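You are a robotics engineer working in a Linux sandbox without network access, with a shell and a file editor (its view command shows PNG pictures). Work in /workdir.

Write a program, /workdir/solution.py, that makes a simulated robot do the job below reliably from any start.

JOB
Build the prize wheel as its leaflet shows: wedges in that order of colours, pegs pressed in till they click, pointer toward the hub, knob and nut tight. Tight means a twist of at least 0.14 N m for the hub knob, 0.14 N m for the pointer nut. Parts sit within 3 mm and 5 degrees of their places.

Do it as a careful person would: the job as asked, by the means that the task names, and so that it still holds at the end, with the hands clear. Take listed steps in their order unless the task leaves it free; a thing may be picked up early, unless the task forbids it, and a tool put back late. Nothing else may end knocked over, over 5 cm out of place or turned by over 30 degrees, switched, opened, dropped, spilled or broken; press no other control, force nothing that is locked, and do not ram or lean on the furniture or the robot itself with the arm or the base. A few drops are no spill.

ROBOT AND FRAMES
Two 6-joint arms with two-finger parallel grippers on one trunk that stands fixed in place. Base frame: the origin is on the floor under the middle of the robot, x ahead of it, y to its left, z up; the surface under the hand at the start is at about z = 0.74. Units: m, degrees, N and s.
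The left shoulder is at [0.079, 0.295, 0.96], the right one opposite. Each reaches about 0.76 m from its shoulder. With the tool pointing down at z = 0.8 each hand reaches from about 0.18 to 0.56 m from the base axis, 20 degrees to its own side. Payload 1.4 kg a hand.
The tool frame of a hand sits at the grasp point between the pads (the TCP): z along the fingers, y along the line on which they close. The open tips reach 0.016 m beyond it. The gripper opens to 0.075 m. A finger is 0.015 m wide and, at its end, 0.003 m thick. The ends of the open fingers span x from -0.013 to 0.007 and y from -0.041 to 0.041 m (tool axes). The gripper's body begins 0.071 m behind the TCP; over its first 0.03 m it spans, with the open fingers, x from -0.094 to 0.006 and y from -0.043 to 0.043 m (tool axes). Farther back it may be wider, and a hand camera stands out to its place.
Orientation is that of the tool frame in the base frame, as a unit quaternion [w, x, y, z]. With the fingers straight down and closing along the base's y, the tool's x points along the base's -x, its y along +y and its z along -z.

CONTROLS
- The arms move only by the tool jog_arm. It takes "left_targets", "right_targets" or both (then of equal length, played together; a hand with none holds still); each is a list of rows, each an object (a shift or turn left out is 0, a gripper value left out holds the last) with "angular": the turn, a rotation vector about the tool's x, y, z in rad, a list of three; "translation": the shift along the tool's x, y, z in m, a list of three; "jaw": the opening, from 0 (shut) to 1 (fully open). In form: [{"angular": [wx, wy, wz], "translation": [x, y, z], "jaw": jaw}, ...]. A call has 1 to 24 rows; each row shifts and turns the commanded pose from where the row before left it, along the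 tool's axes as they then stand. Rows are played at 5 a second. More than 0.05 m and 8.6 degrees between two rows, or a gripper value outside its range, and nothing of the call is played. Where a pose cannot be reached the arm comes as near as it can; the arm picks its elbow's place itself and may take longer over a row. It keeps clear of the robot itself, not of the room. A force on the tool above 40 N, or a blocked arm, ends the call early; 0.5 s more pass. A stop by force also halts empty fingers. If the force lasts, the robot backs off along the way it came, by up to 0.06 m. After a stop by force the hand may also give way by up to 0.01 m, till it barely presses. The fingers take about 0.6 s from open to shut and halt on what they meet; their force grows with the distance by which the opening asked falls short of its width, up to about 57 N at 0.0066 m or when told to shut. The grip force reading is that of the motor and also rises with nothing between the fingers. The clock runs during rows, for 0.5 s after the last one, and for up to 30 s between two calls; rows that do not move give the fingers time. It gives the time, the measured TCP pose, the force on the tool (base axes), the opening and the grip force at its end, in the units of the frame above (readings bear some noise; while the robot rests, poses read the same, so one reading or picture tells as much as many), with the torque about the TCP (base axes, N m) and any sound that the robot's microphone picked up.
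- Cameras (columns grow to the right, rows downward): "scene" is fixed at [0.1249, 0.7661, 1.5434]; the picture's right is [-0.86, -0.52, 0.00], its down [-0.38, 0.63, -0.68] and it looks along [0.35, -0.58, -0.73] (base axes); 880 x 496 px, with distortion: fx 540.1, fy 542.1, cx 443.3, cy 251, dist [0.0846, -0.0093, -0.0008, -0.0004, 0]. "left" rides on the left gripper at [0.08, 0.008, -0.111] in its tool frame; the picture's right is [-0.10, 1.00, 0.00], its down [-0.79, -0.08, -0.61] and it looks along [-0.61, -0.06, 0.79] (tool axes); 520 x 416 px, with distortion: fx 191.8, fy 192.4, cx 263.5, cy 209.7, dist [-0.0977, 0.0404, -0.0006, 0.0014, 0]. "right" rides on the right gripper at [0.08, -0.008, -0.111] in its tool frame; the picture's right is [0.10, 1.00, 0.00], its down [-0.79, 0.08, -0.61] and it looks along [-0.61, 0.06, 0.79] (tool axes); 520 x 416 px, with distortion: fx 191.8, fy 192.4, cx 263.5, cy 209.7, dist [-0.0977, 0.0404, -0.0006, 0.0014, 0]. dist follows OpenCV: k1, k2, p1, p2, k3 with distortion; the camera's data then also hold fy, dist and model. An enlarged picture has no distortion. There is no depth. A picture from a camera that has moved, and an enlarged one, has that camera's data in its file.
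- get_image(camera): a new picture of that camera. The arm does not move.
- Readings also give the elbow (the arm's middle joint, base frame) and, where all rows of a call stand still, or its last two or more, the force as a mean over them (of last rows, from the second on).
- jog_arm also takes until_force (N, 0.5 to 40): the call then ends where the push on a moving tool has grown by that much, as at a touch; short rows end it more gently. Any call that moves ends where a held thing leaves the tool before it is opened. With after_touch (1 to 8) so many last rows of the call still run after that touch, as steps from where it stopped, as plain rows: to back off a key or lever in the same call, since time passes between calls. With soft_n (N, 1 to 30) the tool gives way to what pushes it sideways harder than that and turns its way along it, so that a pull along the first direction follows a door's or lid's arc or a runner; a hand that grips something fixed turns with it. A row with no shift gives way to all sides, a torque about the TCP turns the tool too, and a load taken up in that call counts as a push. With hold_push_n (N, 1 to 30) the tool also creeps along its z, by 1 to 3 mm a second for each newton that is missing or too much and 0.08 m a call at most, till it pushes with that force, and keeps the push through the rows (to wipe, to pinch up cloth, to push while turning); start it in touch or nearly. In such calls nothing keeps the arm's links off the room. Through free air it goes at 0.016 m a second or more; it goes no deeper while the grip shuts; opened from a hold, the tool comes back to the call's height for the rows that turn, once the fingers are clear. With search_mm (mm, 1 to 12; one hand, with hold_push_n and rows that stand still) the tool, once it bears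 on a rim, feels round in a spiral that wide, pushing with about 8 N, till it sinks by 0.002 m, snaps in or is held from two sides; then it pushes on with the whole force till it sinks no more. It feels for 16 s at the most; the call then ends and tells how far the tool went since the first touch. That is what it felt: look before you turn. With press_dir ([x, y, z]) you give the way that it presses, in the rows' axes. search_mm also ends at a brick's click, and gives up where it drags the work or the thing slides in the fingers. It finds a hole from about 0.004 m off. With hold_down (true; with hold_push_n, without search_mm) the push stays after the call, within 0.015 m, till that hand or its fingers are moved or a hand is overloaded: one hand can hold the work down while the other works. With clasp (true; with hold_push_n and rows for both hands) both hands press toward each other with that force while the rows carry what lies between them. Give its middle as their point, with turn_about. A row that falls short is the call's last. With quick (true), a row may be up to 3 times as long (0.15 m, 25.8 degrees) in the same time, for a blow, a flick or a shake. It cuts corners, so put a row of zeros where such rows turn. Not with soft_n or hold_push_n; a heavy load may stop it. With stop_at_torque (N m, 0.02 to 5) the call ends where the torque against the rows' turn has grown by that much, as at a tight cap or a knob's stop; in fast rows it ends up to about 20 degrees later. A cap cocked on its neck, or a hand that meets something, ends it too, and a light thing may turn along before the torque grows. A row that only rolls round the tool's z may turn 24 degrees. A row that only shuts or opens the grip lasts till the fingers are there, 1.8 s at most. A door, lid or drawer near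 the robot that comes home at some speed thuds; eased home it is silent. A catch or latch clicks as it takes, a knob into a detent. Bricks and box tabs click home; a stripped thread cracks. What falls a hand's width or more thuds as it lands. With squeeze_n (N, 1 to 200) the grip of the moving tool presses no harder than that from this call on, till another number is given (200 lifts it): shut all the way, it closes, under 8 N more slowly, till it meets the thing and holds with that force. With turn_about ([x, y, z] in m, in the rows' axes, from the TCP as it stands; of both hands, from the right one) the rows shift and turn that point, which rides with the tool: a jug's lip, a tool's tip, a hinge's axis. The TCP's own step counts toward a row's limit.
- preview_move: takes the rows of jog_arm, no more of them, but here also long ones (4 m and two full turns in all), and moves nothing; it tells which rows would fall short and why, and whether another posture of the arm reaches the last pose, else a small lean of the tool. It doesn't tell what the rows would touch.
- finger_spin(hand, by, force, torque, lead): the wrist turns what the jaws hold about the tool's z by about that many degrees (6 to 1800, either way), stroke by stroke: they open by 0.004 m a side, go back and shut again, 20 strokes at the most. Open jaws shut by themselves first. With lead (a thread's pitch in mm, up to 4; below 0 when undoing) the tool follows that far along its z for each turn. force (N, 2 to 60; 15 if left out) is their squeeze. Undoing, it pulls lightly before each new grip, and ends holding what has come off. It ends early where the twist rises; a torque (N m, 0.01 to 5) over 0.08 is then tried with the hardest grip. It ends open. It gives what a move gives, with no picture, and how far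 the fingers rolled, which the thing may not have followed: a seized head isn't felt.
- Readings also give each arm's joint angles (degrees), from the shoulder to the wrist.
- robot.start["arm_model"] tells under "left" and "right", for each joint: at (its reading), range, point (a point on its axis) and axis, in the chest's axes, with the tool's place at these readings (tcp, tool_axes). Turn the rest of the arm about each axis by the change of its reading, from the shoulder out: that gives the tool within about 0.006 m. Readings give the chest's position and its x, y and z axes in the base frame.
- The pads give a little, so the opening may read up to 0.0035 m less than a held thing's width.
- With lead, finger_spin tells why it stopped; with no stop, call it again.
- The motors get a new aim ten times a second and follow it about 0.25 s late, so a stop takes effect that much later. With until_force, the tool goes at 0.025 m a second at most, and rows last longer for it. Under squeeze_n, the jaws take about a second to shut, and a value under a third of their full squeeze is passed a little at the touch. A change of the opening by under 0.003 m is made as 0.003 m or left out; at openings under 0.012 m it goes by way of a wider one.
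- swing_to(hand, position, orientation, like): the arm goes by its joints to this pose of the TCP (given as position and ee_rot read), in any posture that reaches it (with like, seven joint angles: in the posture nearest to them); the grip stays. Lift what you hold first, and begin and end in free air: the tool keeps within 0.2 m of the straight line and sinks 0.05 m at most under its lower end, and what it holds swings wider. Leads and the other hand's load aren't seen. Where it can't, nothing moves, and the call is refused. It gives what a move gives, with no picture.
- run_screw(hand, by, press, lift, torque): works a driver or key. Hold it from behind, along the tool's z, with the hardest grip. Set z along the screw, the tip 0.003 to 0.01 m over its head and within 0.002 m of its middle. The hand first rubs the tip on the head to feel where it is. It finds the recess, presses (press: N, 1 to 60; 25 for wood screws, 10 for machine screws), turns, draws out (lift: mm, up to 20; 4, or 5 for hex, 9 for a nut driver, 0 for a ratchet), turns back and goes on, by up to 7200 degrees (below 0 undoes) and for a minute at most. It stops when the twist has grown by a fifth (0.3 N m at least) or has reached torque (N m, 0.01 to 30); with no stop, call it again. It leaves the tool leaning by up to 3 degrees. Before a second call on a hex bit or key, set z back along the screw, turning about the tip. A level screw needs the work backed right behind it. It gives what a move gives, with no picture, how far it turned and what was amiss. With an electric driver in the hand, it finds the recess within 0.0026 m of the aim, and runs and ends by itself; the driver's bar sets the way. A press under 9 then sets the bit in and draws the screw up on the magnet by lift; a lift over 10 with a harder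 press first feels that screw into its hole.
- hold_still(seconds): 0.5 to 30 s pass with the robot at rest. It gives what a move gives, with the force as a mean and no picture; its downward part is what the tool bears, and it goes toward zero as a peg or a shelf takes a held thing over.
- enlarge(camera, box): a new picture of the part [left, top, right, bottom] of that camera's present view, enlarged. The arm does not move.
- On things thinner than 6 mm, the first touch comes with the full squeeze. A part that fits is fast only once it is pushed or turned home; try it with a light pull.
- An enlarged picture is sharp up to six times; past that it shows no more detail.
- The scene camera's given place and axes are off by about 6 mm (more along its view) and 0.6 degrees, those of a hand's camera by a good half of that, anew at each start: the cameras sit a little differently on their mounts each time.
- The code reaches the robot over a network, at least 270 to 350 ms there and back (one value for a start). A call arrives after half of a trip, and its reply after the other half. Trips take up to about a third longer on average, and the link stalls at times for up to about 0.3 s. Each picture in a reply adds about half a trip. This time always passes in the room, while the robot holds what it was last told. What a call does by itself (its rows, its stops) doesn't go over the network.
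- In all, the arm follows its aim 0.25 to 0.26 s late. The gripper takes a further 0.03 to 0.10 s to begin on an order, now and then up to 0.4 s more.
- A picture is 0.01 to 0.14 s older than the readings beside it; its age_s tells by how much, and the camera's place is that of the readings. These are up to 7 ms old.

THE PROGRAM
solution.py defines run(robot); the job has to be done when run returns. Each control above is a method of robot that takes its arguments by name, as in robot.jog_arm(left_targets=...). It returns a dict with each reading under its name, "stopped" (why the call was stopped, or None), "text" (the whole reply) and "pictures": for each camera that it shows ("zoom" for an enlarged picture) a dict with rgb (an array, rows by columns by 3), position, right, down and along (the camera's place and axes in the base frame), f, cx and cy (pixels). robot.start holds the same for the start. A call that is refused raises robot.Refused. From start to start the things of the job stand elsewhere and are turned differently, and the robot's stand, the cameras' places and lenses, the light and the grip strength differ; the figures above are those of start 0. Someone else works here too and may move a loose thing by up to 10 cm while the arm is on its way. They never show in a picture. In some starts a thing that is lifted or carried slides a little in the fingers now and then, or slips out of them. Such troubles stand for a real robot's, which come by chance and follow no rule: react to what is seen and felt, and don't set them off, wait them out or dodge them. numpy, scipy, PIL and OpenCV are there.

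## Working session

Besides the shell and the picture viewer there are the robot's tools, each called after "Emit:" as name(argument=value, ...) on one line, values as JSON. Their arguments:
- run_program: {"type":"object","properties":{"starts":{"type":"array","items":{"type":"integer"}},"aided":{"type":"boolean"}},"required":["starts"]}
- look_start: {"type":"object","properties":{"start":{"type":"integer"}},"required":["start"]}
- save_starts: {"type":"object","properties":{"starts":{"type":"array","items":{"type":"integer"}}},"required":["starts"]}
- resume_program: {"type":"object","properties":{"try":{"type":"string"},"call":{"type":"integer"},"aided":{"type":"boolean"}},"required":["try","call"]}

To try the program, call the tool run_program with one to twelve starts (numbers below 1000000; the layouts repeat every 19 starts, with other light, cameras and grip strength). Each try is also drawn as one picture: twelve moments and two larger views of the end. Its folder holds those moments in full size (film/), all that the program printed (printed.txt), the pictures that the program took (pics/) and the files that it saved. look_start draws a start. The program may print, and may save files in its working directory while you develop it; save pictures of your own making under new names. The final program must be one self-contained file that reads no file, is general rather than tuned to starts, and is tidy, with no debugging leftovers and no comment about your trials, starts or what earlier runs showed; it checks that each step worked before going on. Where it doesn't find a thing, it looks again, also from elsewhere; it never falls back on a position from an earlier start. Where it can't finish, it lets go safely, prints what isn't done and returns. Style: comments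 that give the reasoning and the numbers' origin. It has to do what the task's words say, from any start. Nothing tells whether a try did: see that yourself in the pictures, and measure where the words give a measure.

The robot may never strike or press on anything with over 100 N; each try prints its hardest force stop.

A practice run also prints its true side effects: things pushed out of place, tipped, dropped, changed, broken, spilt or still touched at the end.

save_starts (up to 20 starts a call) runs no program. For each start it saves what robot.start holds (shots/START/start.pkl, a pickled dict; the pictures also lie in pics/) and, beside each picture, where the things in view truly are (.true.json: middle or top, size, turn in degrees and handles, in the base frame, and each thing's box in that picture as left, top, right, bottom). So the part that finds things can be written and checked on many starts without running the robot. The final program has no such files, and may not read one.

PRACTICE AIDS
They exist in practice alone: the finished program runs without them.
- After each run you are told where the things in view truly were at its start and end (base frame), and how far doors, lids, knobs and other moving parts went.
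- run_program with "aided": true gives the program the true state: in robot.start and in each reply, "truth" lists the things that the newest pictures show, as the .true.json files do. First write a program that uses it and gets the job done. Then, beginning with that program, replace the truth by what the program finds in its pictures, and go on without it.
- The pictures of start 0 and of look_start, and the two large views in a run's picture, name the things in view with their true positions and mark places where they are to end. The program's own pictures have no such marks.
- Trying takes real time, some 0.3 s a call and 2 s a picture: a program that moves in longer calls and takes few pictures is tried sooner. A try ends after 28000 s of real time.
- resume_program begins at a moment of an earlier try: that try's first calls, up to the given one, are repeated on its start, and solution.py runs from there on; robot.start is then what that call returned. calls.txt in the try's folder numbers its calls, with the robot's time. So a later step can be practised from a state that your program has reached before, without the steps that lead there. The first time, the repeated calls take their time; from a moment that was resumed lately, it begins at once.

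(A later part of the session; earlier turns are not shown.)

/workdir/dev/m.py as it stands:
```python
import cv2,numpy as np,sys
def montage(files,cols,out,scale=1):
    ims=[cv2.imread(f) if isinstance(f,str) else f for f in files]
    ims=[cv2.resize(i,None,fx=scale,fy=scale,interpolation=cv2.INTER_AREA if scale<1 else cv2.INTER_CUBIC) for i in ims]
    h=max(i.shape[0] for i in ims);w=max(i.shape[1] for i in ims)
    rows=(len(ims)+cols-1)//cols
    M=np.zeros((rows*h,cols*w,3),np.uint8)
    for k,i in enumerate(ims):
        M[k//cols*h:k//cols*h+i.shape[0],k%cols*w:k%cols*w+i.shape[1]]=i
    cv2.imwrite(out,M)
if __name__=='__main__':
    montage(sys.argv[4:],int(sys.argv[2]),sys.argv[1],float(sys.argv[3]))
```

```bash
cd /workdir; cat dev/src/70_hands.py dev/src/80_job.py; cat dev/spy.py dev/x4.py dev/build.py dev/log.sh
```

```text
# ---------------------------------------------------------------------------------------------
# Looking, taking and putting
# ---------------------------------------------------------------------------------------------

HOVER = 45 * MM     # over a grip: near enough for a sharp look, and the open fingers hide nothing
SQUEEZE = 35        # N
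Load = collections.namedtuple("Load", "part pose width trim")    # pose in tool axes; the trim without it


def flattened(pose, height):
    return upright(at_height(place_of(pose), height), yaw_of(pose))


def box_around(point, size):
    return point + size * np.array(list(itertools.product((-1, 1), repeat=3)))


class Hands:
    """Moves one arm at a time, while the other waits at its side."""

    def __init__(self, robot):
        self.arms = [Arm(robot, side) for side in SIDES]
        self.bench = Bench(self.arms)
        self.arm, self.load = self.arms[0], None

    def park(self):
        side = np.sign(self.arm.chain.base[1])
        self.travel(hand_pose([0.25, 0.42 * side, 0.25], 0.3 * side, 0.0), FULL_GAP)

    def use(self, arm):
        if arm is not self.arm:
            self.park()
            self.arm = arm

    def travel(self, goal, gap=None):
        """Straight up as far as needed, across by the joints, and straight down to the goal."""
        arm, obstacles = self.arm, self.bench.obstacles()
        load = self.load and carry(self.load.pose, skin(self.load.part.shape.solids, 8 * MM))
        for ease, floor in itertools.product((2, 1, 0), np.arange(0.04, 0.27, 0.02)):
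            ends = [shift(z=max(floor - pose[2, 3], 0)) @ pose for pose in (arm.pose, goal)]
            up = arm.line(arm.pose, ends[0], 30 * MM)
            down = arm.line(goal, ends[1], 30 * MM)[::-1]
            across = arm.chain.pose(np.vstack([up[-1], arm.chain.steps(up[-1], down[0], 15 * MM)]))
            if obstacles.clears(across, max(arm.gap, gap or 0), ease, load).all():
                break
        else:
            raise Trouble("the hand has no free way")
        note('travel', arm.side, 'ease', ease, 'floor', floor, level=1 + (ease == 2))  # dev
        if not arm.sweep([*up, *down, arm.chain.joints(goal)], gap):
            raise Trouble("the arm was stopped on its way")
        arm.settle(goal, 10 * MM)

    def look_round(self, point, size, count=3):
        """Pictures of a place from several sides, as steep as the arm allows."""
        arm, pictures = self.arm, []
        sides, slants = np.mgrid[-60:61:20, 5:66:10].reshape(2, -1) * DEG
        heading = np.arctan2(*(point - arm.chain.base)[1::-1])
        # The fingers hide the middle of the view; it is free 15 degrees off the tool's axis.
        sight = np.array([-np.sin(15 * DEG), 0, np.cos(15 * DEG)])
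        tools = (hand_pose(point, heading + sides, slants - 15 * DEG)
                 @ shift(*(-max(0.24, 2.2 * size) * sight - place_of(arm.mount()))))
        tools = np.vstack([shift(z=rise) @ tools for rise in (0.0, 0.04)])
        worth = np.exp(-strain(arm, tools, 0.0)) * self.bench.obstacles().clears(tools, FULL_GAP, 2)
        while len(pictures) < count and worth.max() > 0:
            tool = tools[worth.argmax()]
            self.travel(tool, FULL_GAP)
            pictures.append(arm.picture(point + size * np.array([[1, 0, 0], [-1, 0, 0], [0, 1, 0], [0, -1, 0]])))
            eyes = place_of(tools @ arm.mount())
            worth *= np.minimum(length(eyes - place_of(tool @ arm.mount())) / 0.15, 1) ** 2
        return pictures

    def screens(self, picture, but=()):
        """What may stand between the camera and the thing looked at."""
        things = [(part.shape, part.pose) for part in self.bench.placed(but)]
        things = [thing for thing in things if apart(place_of(thing[1]), place_of(picture.pose)) < 0.35]
        if self.load and self.load.part not in but:
            things.append((self.load.part.shape, picture.tool @ self.load.pose))
        return [(picture.hand, picture.tool)] + things

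    def spot(self, part, spread):
        """A close look at a part. Returns where it is seen, and how sure it is that this is the part."""
        picture = self.arm.picture(box_around(carry(part.pose, part.shape.corners).mean(0), 0.3 * part.shape.size + 6 * MM))
        seen = observe(picture, part.shape, part.pose, spread, self.screens(picture, [part]))
        merit = seen.quality * colour_fit([picture], part.shape, seen.pose, part.colour)
        show(picture, 'spot ' + part.name, part.shape, part.pose, seen, merit)  # dev
        return seen.pose, merit

    def sight(self, parts, point, size, yaw):
        """A look round this point at parts of the assembly that move as one; yaw is their doubt in degrees."""
        bench = self.bench
        picture = self.arm.picture(box_around(point, size))
        pose, shape = flattened(parts[0].pose, bench.height_of(parts[0])), joined(parts)
        seen = observe(picture, shape, pose, spread_of(0.25, yaw, 2, 0.6), self.screens(picture, parts))
        show(picture, 'sight ' + parts[0].name, shape, parts[0].pose, seen, 0)  # dev
        if seen.quality < 0.35:
            raise Trouble(f"the {parts[0].name} is not where it was")
        # The wheel and the stand turn each by itself, but share the axle.
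        step = shift(*at_height(place_of(seen.pose) - place_of(parts[0].pose), 0.0))
        for part in bench.assembly():
            part.pose = part.pose if part in parts else step @ part.pose
        bench.move_together(parts, seen.pose)

    def opening(self, tool, width, part):
        """How wide the fingers may open round the part, with the tool there."""
        wide, narrow = opened(width, OPENINGS)
        return wide if self.bench.obstacles([part]).clears(tool, wide, 1) else narrow

    def reach_for(self, part, tool, gap):
        """Down from above until the open fingers are round the part."""
        arm = self.arm
        top = carry(part.pose, part.shape.corners)[:, 2].max()
        tips = carry(tool, hand_shape(0).corners)[:, 2].min()
        over = shift(z=np.clip(top - tips + 5 * MM, 0, HOVER)) @ tool
        arm.glide(over, 12 * MM, jaw=gap)
        arm.settle(over, 1.5 * MM)
        arm.glide(tool, 5 * MM)
        note('reach', part.name, (place_of(arm.pose) - place_of(tool)) / MM)  # dev
        if length(place_of(arm.pose) - place_of(tool)) > 2.2 * MM:
            arm.settle(tool, 1.5 * MM)
        if length(place_of(arm.pose) - place_of(tool)) > 4 * MM:
            raise Trouble(f"the fingers did not get round the {part.name}")

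    def take(self, part, grip):
        arm, width, hold = self.arm, part.rest.widths[grip], part.rest.grips[grip]
        gap = self.opening(part.pose @ hold, width, part)
        self.travel(shift(z=HOVER) @ part.pose @ hold, gap)
        pose, merit = self.spot(part, spread_of(0.5, 0.3 / max(part.shape.size, 0.05), 2.5, 0.8))
        if merit < 0.3:
            part.lose()
            raise Trouble(f"the {part.name} is not where it was")
        part.pose = pose
        part.pose = part.footing @ part.rest.pose
        self.reach_for(part, part.pose @ hold, gap)
        arm.grip(0.0, SQUEEZE)
        note('gap', arm.gap / MM, 'of', width / MM)  # dev
        # The pads give by up to 3.5 mm.
        if not -4.5 * MM < arm.gap - width < 1.5 * MM:
            arm.grip(gap)
            raise Trouble(f"the fingers did not close on the {part.name}")
        # The fingers have centred the part between them and turned it square to them.
        held = inverse(arm.pose) @ part.pose
        held = shift(y=inverse(hold)[1, 3] - held[1, 3]) @ held
        self.load, part.pose = Load(part, held, arm.gap, arm.trim), None

    def check_load(self):
        """Looks how the part sits in the fingers."""
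        arm, (part, held, width, _) = self.arm, self.load
        if arm.gap < width - 4 * MM:
            self.load = None
            raise Trouble(f"the {part.name} slipped out of the fingers")
        picture = arm.picture(carry(arm.pose @ held, 1.15 * part.shape.corners - 0.15 * part.shape.corners.mean(0)))
        # Between the pads it can slide and swing, but hardly move along their closing line.
        axes = np.kron(np.eye(2), picture.tool[:3, :3])
        firm, loose = (axes @ np.diag(np.r_[np.multiply(turns, DEG), np.multiply(shifts, MM)] ** 2) @ axes.T
                       for turns, shifts in (((1, 2, 2), (0.8, 0.8, 0.8)), ((2, 7, 4), (3.5, 1.2, 3.5))))
        hand = [(picture.hand, picture.tool)]
        seen = observe(picture, part.shape, picture.tool @ held, firm, hand)
        show(picture, 'held ' + part.name, part.shape, picture.tool @ held, seen, 0)  # dev
        for _ in range(3):
            other = observe(picture, part.shape, seen.pose, loose, hand)
            if other.quality < seen.quality + 0.05:
                break
            seen = other
            show(picture, 'SLID ' + part.name, part.shape, picture.tool @ held, seen, 0)  # dev
        if seen.quality < 0.4:
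            raise Trouble(f"the {part.name} has shifted in the fingers")
        self.load = self.load._replace(pose=inverse(picture.tool) @ seen.pose)
        arm.tip = place_of(self.load.pose)
        note('  change in tool axes', difference(self.load.pose, held)[:3] / DEG, difference(self.load.pose, held)[3:] / MM, 'gap', arm.gap / MM)  # dev

    def height_over(self, goal):
        """How far the held part still is above this pose."""
        return (self.arm.pose @ self.load.pose)[2, 3] - goal[2, 3]

    def lower(self, goal):
        """Down to the goal in steps so short that the soft arm cannot push hard; where the part
        sticks, with a few newtons more. Returns the height that is left."""
        arm, tool, push = self.arm, goal @ inverse(self.load.pose), 0.0
        while push < 7:
            before = self.height_over(goal)
            arm.glide(shift(z=max(before - 16 * MM, -3 * MM)) @ tool, 5 * MM, push)
            left = self.height_over(goal)
            note('lower', before / MM, '->', left / MM, 'push', push, (place_of(arm.pose @ self.load.pose) - place_of(goal))[:2] / MM, arm.force[2])  # dev
            if left < 1.2 * MM:
                break
            if before - left < min(5 * MM, 0.5 * before):
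                push += 3
        return left

    def let_go(self, pose):
        """Leaves the held part at this pose and draws the hand up."""
        arm, load = self.arm, self.load
        self.load, load.part.pose, arm.tip, arm.trim = None, pose, np.zeros(3), load.trim
        arm.grip(self.opening(arm.pose, load.width + 2 * MM, load.part))
        arm.glide(shift(z=HOVER) @ arm.pose)

    def put_down(self, goal):
        part = self.load.part
        self.travel(shift(z=20 * MM) @ goal @ inverse(self.load.pose))
        self.check_load()
        self.lower(goal)
        self.let_go(self.arm.pose @ self.load.pose)

    def slide(self, parts, hold, width, path):
        """Takes the first of these parts, with the tool at hold in its axes, and leads it through these poses."""
        arm, part = self.arm, parts[0]
        gap = opened(width, OPENINGS[1] if part.fitted else OPENINGS[0])
        self.reach_for(part, part.pose @ hold, gap)
        arm.grip(0.0, SQUEEZE)
        if abs(arm.gap - width) > 4.5 * MM:
            raise Trouble(f"the fingers did not close on the {part.name}")
        held = inverse(arm.pose) @ part.pose
        for pose in path:
            arm.glide(pose @ hold, 8 * MM)
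        # The drag bends the soft arm; so much farther it has to aim.
        arm.glide(nudged(pose @ hold, difference(pose @ hold, arm.pose)), 5 * MM)
        note('slid', difference(arm.pose @ held, path[-1]) * 1000)  # dev
        self.bench.move_together(parts, flattened(arm.pose @ held, part.pose[2, 3]))
        arm.grip(gap)
        arm.glide(shift(z=HOVER + 0.01) @ arm.pose)

    def probe(self, goal, entry):
        """Tries to slip the held part onto its shaft or into its hole, which begins entry above the goal.

        Only the shoulder moves for that: however it jerks, the part then keeps to a known arc.
        """
        arm, held = self.arm, self.load.pose
        q = arm.chain.joints(shift(z=entry - 1 * MM) @ goal @ inverse(held))
        per_metre = np.eye(6)[1] / -arm.chain.jacobian(q, place_of(goal))[5, 1]
        start = arm.chain.pose(q - 7 * MM * per_metre)
        arm.glide(start)
        arm.settle(start, 0.8 * MM)
        start = arm.spare_heading(arm.chain.joints(start)[None])[0]
        # Friction takes up to 11 mm of the command; what is left pushes with 7 N at the most.
        for first, last in ((8, 21), (22, 25), (26, 29)):
            arm.send([arm.aim(start + depth * MM * per_metre) for depth in range(first, last, 2)])
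            sunk = entry - self.height_over(goal)
            note('probe sunk', sunk / MM, (place_of(arm.pose @ held) - place_of(goal))[:2] / MM, arm.force)  # dev
            if sunk > 4 * MM:
                break
        return sunk
# ---------------------------------------------------------------------------------------------
# The job
# ---------------------------------------------------------------------------------------------

# Views of the table for the left hand (mirrored for the right): x, y, height, heading, tilt. They
# also move every joint widely, which the calibration needs.
SURVEY = [(0.30, 0.42, 0.24, 0, 0), (0.42, 0.50, 0.19, -20, 15), (0.55, 0.36, 0.21, 10, 17),
          (0.42, 0.35, 0.18, -70, 45), (0.36, 0.33, 0.19, 0, -15), (0.40, 0.25, 0.29, -55, 20),
          (0.50, 0.20, 0.19, 10, 15), (0.30, 0.17, 0.23, 50, 5), (0.50, 0.10, 0.23, -10, 30),
          (0.38, 0.08, 0.19, -100, -15), (0.46, -0.02, 0.22, -15, 35), (0.32, 0.05, 0.26, -20, 15),
          (0.40, 0.22, 0.18, -15, 55)]


class Job(Hands):

    def find(self, plan, parts):
        bench, kinds = self.bench, collections.defaultdict(list)
        for part in sorted(parts, key=lambda part: -part.shape.size):
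            kinds[part.shape, part.colour].append(part)
        for alike in kinds.values():
            for merit, pose, rest in plan.candidates(alike[0], len(alike), bench.placed()):
                if alike and merit > 0.3 and not is_taken(alike[0].shape, pose, bench.placed()):
                    part = alike.pop(0)
                    part.pose, part.rest = pose, rest

    def take_stock(self, pictures):
        bench, parts = self.bench, list(self.bench.parts.values())
        for arm in self.arms:
            arm.table_shade = table_shade([picture for picture in pictures if picture.arm is arm])
        self.find(Plan(pictures, 0.0, 7), [part for part in parts if part.shape.size > 0.09])
        level(self.arms, pictures, parts)
        for part in parts:
            part.pose = None
        self.find(Plan(pictures), parts)
        level(self.arms, pictures, parts)
        bench.inside, bench.fixtures = table_and_fixtures(pictures, bench.placed())

    def search(self, part):
        self.use(min(self.arms, key=lambda arm: apart(arm.chain.base, part.last_seen) - 0.1 * (arm is self.arm)))
        self.find(Plan(self.look_round(at_height(part.last_seen, 0.0), 0.13)), [part])
        note('SEARCH', part.name, part.pose is not None and place_of(part.pose) / MM)  # dev

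    def move_aside(self, part, leg):
        self.use(leg.arm)
        self.take(part, leg.grip)
        self.put_down(leg.goal)

    def bring_stand(self):
        bench, stand = self.bench, self.bench.stand
        site, bench.reserved, in_way = bench.choose_site()
        while in_way:
            legs = [bench.plan_aside(part, site) for part in in_way]
            k = np.argmin([leg.cost for leg in legs])
            self.move_aside(in_way.pop(k), legs[k])
            checkpoint(self)  # dev
        costs = grip_costs(self.arms, bench.obstacles([stand]), stand.rest, np.array([stand.pose, site])).sum(1)
        side, grip = np.unravel_index(costs.argmin(), costs.shape)
        self.use(self.arms[side])
        hold = stand.rest.grips[grip]
        self.travel(shift(z=HOVER + 0.01) @ stand.pose @ hold, opened(0.01, OPENINGS[0]))
        self.sight([stand], place_of(stand.pose), 0.08, 1)
        self.slide([stand], hold, stand.rest.widths[grip], [site])
        self.sight([stand], place_of(stand.pose), 0.08, 4)
        bench.reserved[:] = False

    def fit(self, part, goal):
        """Brings the held part to its seat."""
        bench, entry = self.bench, self.bench.seats(part)[1]
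        on_wheel = part.shape in (WEDGE, PEG) or (part.name in ("collar", "knob"))
        parts = bench.wheel() if on_wheel else [p for p in bench.assembly() if p not in bench.wheel()]
        anchor = bench.disc if part.shape in (WEDGE, PEG) else bench.stand
        seat = inverse(anchor.pose) @ goal
        for attempt in range(4):
            self.travel(shift(z=entry + 0.025) @ anchor.pose @ seat @ inverse(self.load.pose))
            self.check_load()
            if on_wheel or part.shape is DISC:
                self.sight(parts, place_of(bench.stand.pose) + 0.045 * UP, np.array([0.08, 0.08, 0.03]), 4 if on_wheel else 1)
            else:
                self.sight(parts, place_of(shift(z=entry) @ anchor.pose @ seat), 0.035, 1)
            goal = anchor.pose @ seat
            if part.shape is WEDGE:
                self.arm.glide(shift(z=16 * MM) @ goal @ shift(3 * MM) @ inverse(self.load.pose))
                self.arm.settle(shift(z=16 * MM) @ goal @ shift(3 * MM) @ inverse(self.load.pose), 1 * MM)
                left = self.lower(goal @ shift(3 * MM))
                self.arm.glide(shift(z=-1 * MM) @ goal @ shift(-5 * MM) @ inverse(self.load.pose), 2 * MM)
                note('wedge in', difference(self.arm.pose @ self.load.pose, goal) * 1000)  # dev
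                if left < 2.5 * MM:
                    break
            elif self.probe(goal, entry) > 4 * MM:
                stop = {PEG: 9 * MM, KNOB: 3 * MM, NUT: 3 * MM}.get(part.shape, 0.0)
                if self.lower(shift(z=stop) @ goal) < 2.5 * MM or stop:
                    break
            self.arm.glide(shift(z=entry + 0.025) @ goal @ inverse(self.load.pose))
        else:
            raise Trouble(f"the {part.name} does not go in")
        part.fitted = True
        if part.shape in (KNOB, NUT):
            return
        self.let_go(goal)
        self.spot(part, spread_of(2, 4, 1, 3))

    def step(self, parts):
        bench = self.bench
        while parts := [part for part in parts if not part.fitted]:
            legs = [bench.plan(part) for part in parts]
            k = np.argmin([leg.cost for leg in legs])
            part, leg = parts[k], legs[k]
            note('PLAN', part.name, leg.arm.side, 'cost', leg.cost, 'final', leg.final, 'tilt', (np.pi - lean_of(part.pose @ part.rest.grips[leg.grip])) / DEG)  # dev
            if np.isinf(leg.cost):
                raise Trouble(f"no hand can bring the {part.name} to its place")
            self.use(leg.arm)
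            try:
                self.take(part, leg.grip)
            except Trouble:
                self.search(part)
                continue
            self.fit(part, leg.goal) if leg.final else self.put_down(leg.goal)
            checkpoint(self)  # dev
import pickle, time, os
np.set_printoptions(suppress=True, precision=3, linewidth=220)
class Spy:
    """dev wrapper: counts calls"""
    def __init__(s, robot, n=0):
        s.robot = robot; s.start = robot.start; s.Refused = robot.Refused; s.n = n; s.truth = None; s.spent = 0
    def __getattr__(s, name):
        if name.startswith('__') or name == 'robot': raise AttributeError(name)
        f = getattr(s.robot, name)
        def call(**kw):
            s.n += 1; t = time.time()
            r = f(**kw); s.spent += time.time() - t
            if 'truth' in r: s.truth = r['truth']
            return r
        return call
    def __getstate__(s): return {'n': s.n, 'start': s.start, 'spent': s.spent}
    def __setstate__(s, d): s.__dict__.update(d)
class _P(pickle.Pickler):
    def reducer_override(s, o):
        if isinstance(o, type) and o.__name__ in globals() and globals()[o.__name__] is o: return (eval, ('NAMES[%r]' % o.__name__,))
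        return NotImplemented
def save(name, obj):
    with open(name, 'wb') as f: _P(f).dump(obj)
def load(name):
    import builtins; builtins.NAMES = globals()
    with open(name, 'rb') as f: return pickle.load(f)
def survey_of(s):
    import glob
    r, arms, P = load(glob.glob(f'/workdir/runs/01[456]_start{s}/survey.pkl')[0])
    for a in arms: a.command = a.chain.seat @ a.command
    for p in P: p.locate(p.joints - p.motors - p.play - p.arm.bend(p.motors))
    return r, arms, P
DEV = {'level': 1, 'n': 0, 'pics': [], 'robot': None, 'ck': 0}
def fmt(v):
    if isinstance(v, (float, np.floating)): return '%.2f' % v
    if isinstance(v, np.ndarray): return '[' + ' '.join('%.1f' % u for u in v.ravel()) + ']'
    return str(v)
def note(*a, level=1):
    if level > 1: a = ('~', *a)
    line = '#%d ' % (DEV['robot'].n if DEV['robot'] else 0) + ' '.join(map(fmt, a))
    with open('log.txt', 'a') as f: f.write(line + '\n')
def show(picture, name, shape, before, seen, merit):
    d = difference(seen.pose, before)
    note(name, 'q', seen.quality, 'merit', float(merit), d[:3] / DEG, d[3:] / MM)
    im = picture.rgb.copy()
    for u, v in drawn_lines(picture, shape, seen.pose, [(picture.hand, picture.tool)])[0]: cv2.circle(im, (int(u * 16), int(v * 16)), 12, (0, 255, 0), -1, cv2.LINE_AA, 4)
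    n = DEV['robot'].n
    cv2.putText(im, '%d %s %.2f' % (n, name, seen.quality), (4, 20), 0, .7, (255, 255, 0), 2)
    os.makedirs('fits', exist_ok=True); cv2.imwrite('fits/%04d.jpg' % n, im[:, :, ::-1])
def checkpoint(job):
    for a in job.arms: a.reply = None
    os.makedirs('ck', exist_ok=True); B = job.bench
    state = dict(arms=[{k: v for k, v in a.__dict__.items() if k not in ('robot', 'lens')} for a in job.arms], arm=job.arms.index(job.arm),
                 parts={k: (p.pose, p.rests.index(p.rest), p.fitted, {u: v for u, v in p.__dict__.items() if u not in ('name', 'shape', 'colour', 'period', 'rests', 'rest', 'pose', 'fitted')}) for k, p in B.parts.items()},
                 bench={k: (v.astype(np.float16) if getattr(v, 'dtype', None) in (np.float32, np.float64) and v.shape == MAP_SIZE else v) for k, v in B.__dict__.items() if k not in ('arms', 'parts', 'stand', 'disc')},
                 load=job.load and (job.load.part.name, *job.load[1:]), lens=[{k: v for k, v in a.lens.items() if k != 'rgb'} for a in job.arms],
                 rest={k: v for k, v in job.__dict__.items() if k not in ('arms', 'arm', 'bench', 'load')})
    save('ck/%d.pkl' % DEV['robot'].n, state); note('CHECKPOINT')
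def restore(robot, run, n):
    s = load(f'/workdir/runs/{run}/ck/{n}.pkl'); robot = DEV['robot'] = Spy(robot, n)
    job = Job.__new__(Job); job.arms = []; job.__dict__.update(s['rest'])
    for d, lens in zip(s['arms'], s['lens']):
        a = Arm.__new__(Arm); a.__dict__.update(d); a.robot = robot; a.tip = d.get('tip', np.zeros(3)); a.trim = a.trim * ('tip' in d); a.lens = dict(lens, rgb=np.zeros((416, 520, 3), np.uint8)); job.arms.append(a)
    job.arm = job.arms[s['arm']]; B = job.bench = Bench(job.arms)
    B.__dict__.update({k: (v.astype(np.float32) if getattr(v, 'dtype', None) == np.float16 else v) for k, v in s['bench'].items()})
    for k, (pose, rest, fitted, more) in s['parts'].items(): p = B.parts[k]; p.pose, p.rest, p.fitted = pose, p.rests[rest], fitted; p.__dict__.update(more)
    job.load = s['load'] and Load(B.parts[s['load'][0]], *s['load'][1:])
    return job
def after_survey(robot, s):
    old, arms, P = survey_of(s); robot = DEV['robot'] = Spy(robot, old.n)
    for a in arms: a.robot = robot; a.tip = np.zeros(3)
    job = Job.__new__(Job); job.arms = arms; job.arm = arms[1]; job.load = None; job.bench = Bench(arms)
    job.take_stock(P); checkpoint(job)
    return job
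def run(robot):
    import traceback
    try: main(robot)
    except Exception: note(traceback.format_exc()[-900:]); print('failed')
    note('END')
def main(robot):
    job = restore(robot, '024_start1', 400); P = job.bench.parts; B = job.bench
    for peg in (P['peg 1'], P['peg 2']):
        arm = job.arm; tip = np.array([5, 0, 15.6]) * MM
        seat = inverse(B.disc.pose) @ peg.pose
        def tool(z):
            top = place_of(B.disc.pose @ seat) + (37 * MM + z) * UP
            return hand_pose(top, np.arctan2(*(top - arm.chain.base)[1::-1]), 10 * DEG) @ shift(*-tip)
        job.travel(tool(.05), 0.0); arm.tip = tip
        peg.pose = shift(z=.0085) @ peg.pose
        job.sight(B.wheel(), place_of(B.stand.pose) + 0.045 * UP, np.array([0.08, 0.08, 0.03]), 4)
        arm.glide(tool(.014)); arm.settle(tool(.014), .001)
        for push in (0, 5, 10, 14, 18, 22, 26, 30):
            arm.glide(tool(0), 3 * MM, push)
            miss = carry(arm.pose, tip[None])[0] - carry(tool(0), tip[None])[0]
            extra = {k: v for k, v in arm.reply.items() if not k.startswith(('left', 'right', 'chest', 'pic', 'text'))}
            note('push', push, miss / MM, arm.force, extra)
            if len(extra) > 2: note(arm.reply['text'][:200]); break
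        arm.glide(tool(.045)); peg.pose = B.disc.pose @ seat
        job.spot(peg, spread_of(2, 4, 1, 3))
    checkpoint(job)
import sys,glob
src=[open(f).read().rstrip('\n') for f in sorted(glob.glob('/workdir/dev/src/*.py'))]
src+=[open(f).read().rstrip('\n') for f in sys.argv[1:]]
open('/workdir/solution.py','w').write('\n\n\n'.join(src)+'\n')
# usage: log.sh run [from] [to] [exclude regex]
awk -F'[# ]' -v a=${2:-0} -v b=${3:-99999} '!/^#/ || ($2>=a && $2<=b)' /workdir/runs/$1*/log.txt | grep -v "~\|change in${4:+\|$4}" | sed 's/ trim.*//; s/ merit 0.00//' | cut -c1-150 | awk '{printf "%s; ", $0} /CHECK/{print ""} END{print ""}' | sed 's/; #[0-9]* /; /g'
```

```bash
cd /workdir; ls runs | tail -20; ls runs/025_start1 runs/025_start1/film; cat dev/fits.py dev/dry.py dev/lib.py; bash dev/log.sh 025_start1
```

```text
015_start13
015_start14
015_start3
015_start4
015_start5
015_start6
015_start7
015_start8
016_start15
016_start17
016_start18
017_start1
018_start1
019_start1
020_start1
021_start1
022_start1
023_start1
024_start1
025_start1
runs/025_start1:
calls.txt
ck
film
film.png
fits
log.txt
pics
printed.txt
solution.py

runs/025_start1/film:
00_711s.png
01_753s.png
02_753s.png
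03_794s.png
04_794s.png
05_836s.png
06_836s.png
07_883s.png
08_883s.png
09_931s.png
10_931s.png
11_955s.png
import sys,glob,cv2,numpy as np
run=glob.glob(f'/workdir/runs/{sys.argv[1]}*')[0];a,b=int(sys.argv[2]),int(sys.argv[3]);cols=int(sys.argv[4]) if len(sys.argv)>4 else 4
F=[f for f in sorted(glob.glob(run+'/fits/*.jpg')) if a<=int(f[-8:-4])<=b][:16]
w=min(520,1600//cols);I=[cv2.resize(cv2.imread(f),(w,w*4//5),interpolation=cv2.INTER_AREA) for f in F]
while len(I)%cols: I.append(I[0]*0)
cv2.imwrite('/workdir/dev/a.png',np.vstack([np.hstack(I[i:i+cols]) for i in range(0,len(I),cols)]))
exec(open('dev/lib.py').read())
def bench_of(s):
    arms,poses,inside,H=load(f'dev/found/{s}.pkl');B=Bench(arms);B.inside,B.fixtures=inside,H
    for k in poses: B.parts[k].pose=poses[k]
    if s==9: B.parts['bearing'].pose=upright([.73,-.157,0]);B.fixtures[(apart(CELLS,[.73,-.157])<.024)]=0
    if s==11: B.parts['peg 6'].pose=upright([.37,.122,.015],-78*DEG)@lying(7,18.5)
    return B
def show(part,leg):
    if np.isinf(leg.cost): return part.name+':FAIL'
    T=part.pose@part.rest.grips[leg.grip];return '%s%s%.0f%s(%.1f)'%(part.name.replace(' wedge','').replace('peg ','p'),leg.arm.side[0].upper(),(np.pi-lean_of(T))/DEG,'' if leg.final else '>',leg.cost)
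if __name__=='__main__':
  I=[]
  for s in map(int,sys.argv[1:]):
    B=bench_of(s);t=time.time();out=[];n=0
    site,B.reserved,way=B.choose_site()
    while way:
        legs=[B.plan_aside(p,site) for p in way[:]];k=np.argmin([l.cost for l in legs]);p=way.pop(k);out.append(show(p,legs[k]));p.pose=legs[k].goal;n+=1
    c=grip_costs(B.arms,B.obstacles([B.stand]),B.stand.rest,np.array([B.stand.pose,site])).sum(1).min()
    B.stand.pose=site;B.reserved[:]=0;out.append('| stand %s (%.1f)'%(place_of(site)[:2].round(2),c))
    O=B.obstacles();I.append((np.dstack([np.sqrt(O.heights/.06).clip(0,1)*255]*2+[(B.inside>0)*120]).astype(np.uint8)[::-1,::-1])[50:-20].copy());cv2.putText(I[-1],str(s),(10,40),0,1,(255,255,255),2)
    groups=[['bearing'],['disc'],[c+' wedge' for c in WEDGE_COLOURS],[f'peg {k+1}' for k in range(6)],['collar'],['knob'],['post'],['pointer'],['nut']]
    for g in groups:
        g=[B.parts[k] for k in g]
        while g:
            legs=[B.plan(p) for p in g];k=np.argmin([l.cost for l in legs]);p=g[k];l=legs[k];out.append(show(p,l));n+=1
            if np.isinf(l.cost) or n>70: g.pop(k);p.pose=l.goal;p.fitted=True;continue
            p.pose=l.goal
            if l.final: p.fitted=True;g.pop(k)
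    print(s,'n',n,'t %.0f'%(time.time()-t),' '.join(out))
  pickle.dump(I,open('dev/dry%s.pkl'%sys.argv[1],'wb'))
import glob,pickle,sys,json,time
for _f in sorted(glob.glob('/workdir/dev/src/*.py')): exec(compile(open(_f).read(),_f,'exec'))
sys.path.insert(0,'/workdir/dev')
from m import montage
np.set_printoptions(suppress=True,precision=3,linewidth=200)
class Fake:
    def __init__(s,start): s.start=start
def mkpic(arm,raw,play,gap=0.075):
    p=Picture(raw,None);p.arm,p.play,p.gap=arm,play,gap
    p.motors=arm.chain.joints(camera_pose(raw)@inverse(arm.chain.mount));p.locate();return p
exec(open('/workdir/dev/spy.py').read())
def sheet(ims,cols,f='dev/a.png',size=(520,417)):
    ims=[cv2.resize(np.ascontiguousarray(i),size,interpolation=cv2.INTER_AREA)[:,:,::-1] for i in ims]
    while len(ims)%cols: ims.append(ims[0]*0)
    cv2.imwrite(f,np.vstack([np.hstack(ims[i:i+cols]) for i in range(0,len(ims),cols)]))
def rectify(p,o,u,v,x0,x1,y0,y1,k=10,grid=5):
    X,Y=np.meshgrid(np.arange(x0*k,x1*k)/k,np.arange(y1*k,y0*k,-1)/k)
    px=p.project(np.array(o)+(X[...,None]*np.array(u)+Y[...,None]*np.array(v))*MM).astype(np.float32)
    im=cv2.remap(p.rgb,px[...,0],px[...,1],cv2.INTER_CUBIC);ov=im.copy()
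    for x in range(int(np.ceil(x0/grid))*grid,x1,grid):
        cv2.line(ov,(int((x-x0)*k),0),(int((x-x0)*k),9999),(0,255,255) if x else (255,0,255),1)
        if x%(2*grid)==0: cv2.putText(im,str(x),(int((x-x0)*k)+2,12),0,.4,(255,255,0),1);cv2.putText(ov,str(x),(int((x-x0)*k)+2,12),0,.4,(255,255,0),1)
    for y in range(int(np.ceil(y0/grid))*grid,y1,grid):
        cv2.line(ov,(0,int((y1-y)*k)),(9999,int((y1-y)*k)),(0,255,255) if y else (255,0,255),1)
        if y%(2*grid)==0: cv2.putText(im,str(y),(2,int((y1-y)*k)-2),0,.4,(255,255,0),1);cv2.putText(ov,str(y),(2,int((y1-y)*k)-2),0,.4,(255,255,0),1)
    return cv2.addWeighted(im,.65,ov,.35,0)
def side(p,o,*a,**k):
    d=np.array(o)-place_of(p.pose);u=unit(np.cross(d,UP));return rectify(p,o,u,UP,*a,**k)
def top(p,o,yaw,*a,**k):
    c,s=np.cos(yaw*DEG),np.sin(yaw*DEG);return rectify(p,o,[c,s,0],[-s,c,0],*a,**k)
def pack(ims,W=2000,f='dev/a.png'):
    out=np.zeros((4000,W,3),np.uint8);x=y=h=0
    for i in ims:
        if x+i.shape[1]>W: x=0;y+=h+4;h=0
        out[y:y+i.shape[0],x:x+i.shape[1]]=i;x+=i.shape[1]+4;h=max(h,i.shape[0])
    cv2.imwrite(f,out[:y+h,:,::-1])
def overlay(p,items,screens=(),k=1):
    im=cv2.resize(p.rgb,None,fx=k,fy=k,interpolation=cv2.INTER_CUBIC).copy()
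    for (shape,pose),col in zip(items,itertools.cycle([(0,255,0),(255,0,255),(0,255,255),(255,255,0)])):
        for u,v in drawn_lines(p,shape,pose,screens)[0]: cv2.circle(im,(int(((u+.5)*k-.5)*16),int(((v+.5)*k-.5)*16)),10,col,-1,cv2.LINE_AA,4)
    return im
def sd(rot,yaw,xy,z): return np.diag(np.r_[rot*DEG,rot*DEG,yaw*DEG,xy*MM,xy*MM,z*MM]**2)
def judge(arms,verbose=True):
    obs=load('/workdir/dev/obs.pkl');E=[];X=[]
    for k,p,rel,c,tr in obs:
        p.arm=arms[SIDES.index(p.arm.side)];p.locate();T=p.pose@rel;E.append(carry(T,c[None])[0]-tr);X.append(tr)
    E=np.array(E);X=np.array(X);A=np.concatenate([-cross_matrix(X-X.mean(0)),np.tile(np.eye(3),(len(X),1,1))],2).reshape(-1,6)
    w=np.linalg.lstsq(A,E.ravel(),rcond=None)[0];R=(E.ravel()-A@w).reshape(-1,3)
    if verbose:
        for o,r in zip(obs,R): print('  %-8s'%o[0],np.round(r/MM,1),np.round(o[1].joints/DEG))
    print('rigid',w[:3]/DEG,w[3:]/MM,'rms',R.std(0)/MM)

def truth_of(s):
    t=json.load(open(f'/workdir/shots/{s}/pics/000_scene.true.json'))['things']
    for c in('left','right'):
        t+=[o for o in json.load(open(f'/workdir/shots/{s}/pics/000_{c}.true.json'))['things'] if all(o['centre']!=u['centre'] for u in t)]
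    return t
#403 sight disc q 0.63 [-0.0 -0.1 -4.1] [0.6 1.3 2.1]; settle [-0.4 -0.9 1.6]; settle [0.7 -0.2 -0.9]; push 0 [0.8 -0.2 1.8] [0.7 0.6 1.7] {'stopped': None, 't': 897.6}; push 5 [-4.5 -4.5 -9.9] [0.4 1.1 1.2] {'stopped': None, 't': 899.2}; push 10 [-8.3 -6.1 -18.9] [-3.4 -1.1 5.0] {'stopped': None, 't': 901.3}; push 14 [-8.0 -6.6 -19.6] [-1.2 -0.9 7.7] {'stopped': None, 't': 904.1}; push 18 [-8.0 -6.7 -20.3] [0.8 0.7 12.2] {'stopped': None, 't': 906.9}; push 22 [-7.9 -7.6 -21.0] [-0.4 -0.4 14.8] {'stopped': None, 't': 909.7}; push 26 [-8.6 -6.7 -21.9] [-3.4 -1.8 17.0] {'stopped': None, 't': 912.5}; push 30 [-9.0 -6.7 -22.7] [-1.6 -1.0 23.0] {'stopped': None, 't': 915.5}; spot peg 1 q 0.20 merit 0.11 [-5.2 -3.4 0.6] [-2.0 2.6 -4.5]; sight disc q 0.51 [0.0 -0.1 -3.0] [-0.0 -0.2 0.3]; settle [-0.9 -0.9 -4.8]; settle [2.1 -1.8 -0.1]; settle [0.8 -0.5 1.6]; push 0 [1.1 0.7 6.0] [2.7 2.6 3.9] {'stopped': None, 't': 940.1}; push 5 [0.0 -0.3 3.7] [2.1 1.4 8.3] {'stopped': None, 't': 941.9}; push 10 [-1.1 -1.3 1.5] [2.3 1.2 13.1] {'stopped': None, 't': 943.5}; push 14 [-1.3 -1.4 0.5] [-3.9 -2.4 14.0] {'stopped': None, 't': 945.1}; push 18 [-1.2 -1.9 -0.5] [-0.2 -1.1 19.3] {'stopped': None, 't': 946.8}; push 22 [-1.6 -2.1 -2.0] [-0.7 -1.0 22.3] {'stopped': None, 't': 948.4}; push 26 [-2.0 -2.5 -3.6] [-1.8 -2.1 26.7] {'stopped': None, 't': 950.0}; push 30 [-2.5 -2.2 -10.9] [-2.3 -1.0 27.5] {'stopped': None, 't': 951.6, 'heard': 'snap'}; t: 951.6; left_position: [0.2585, 0.4231, 0.9942]; left_ee_rot: [0.013, -0.13, 0.991, 0.005]; left_contact_force: [-0.3, 0.2, 0.0]; left_moment: [0.0, 0.01, 0.01]; left_finger_gap: 0.0746; left_grasp_force:; spot peg 2 q 0.97 merit 0.75 [0.7 -0.4 0.3] [-0.8 -0.4 1.5]; CHECKPOINT; 
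#433 END; 
```

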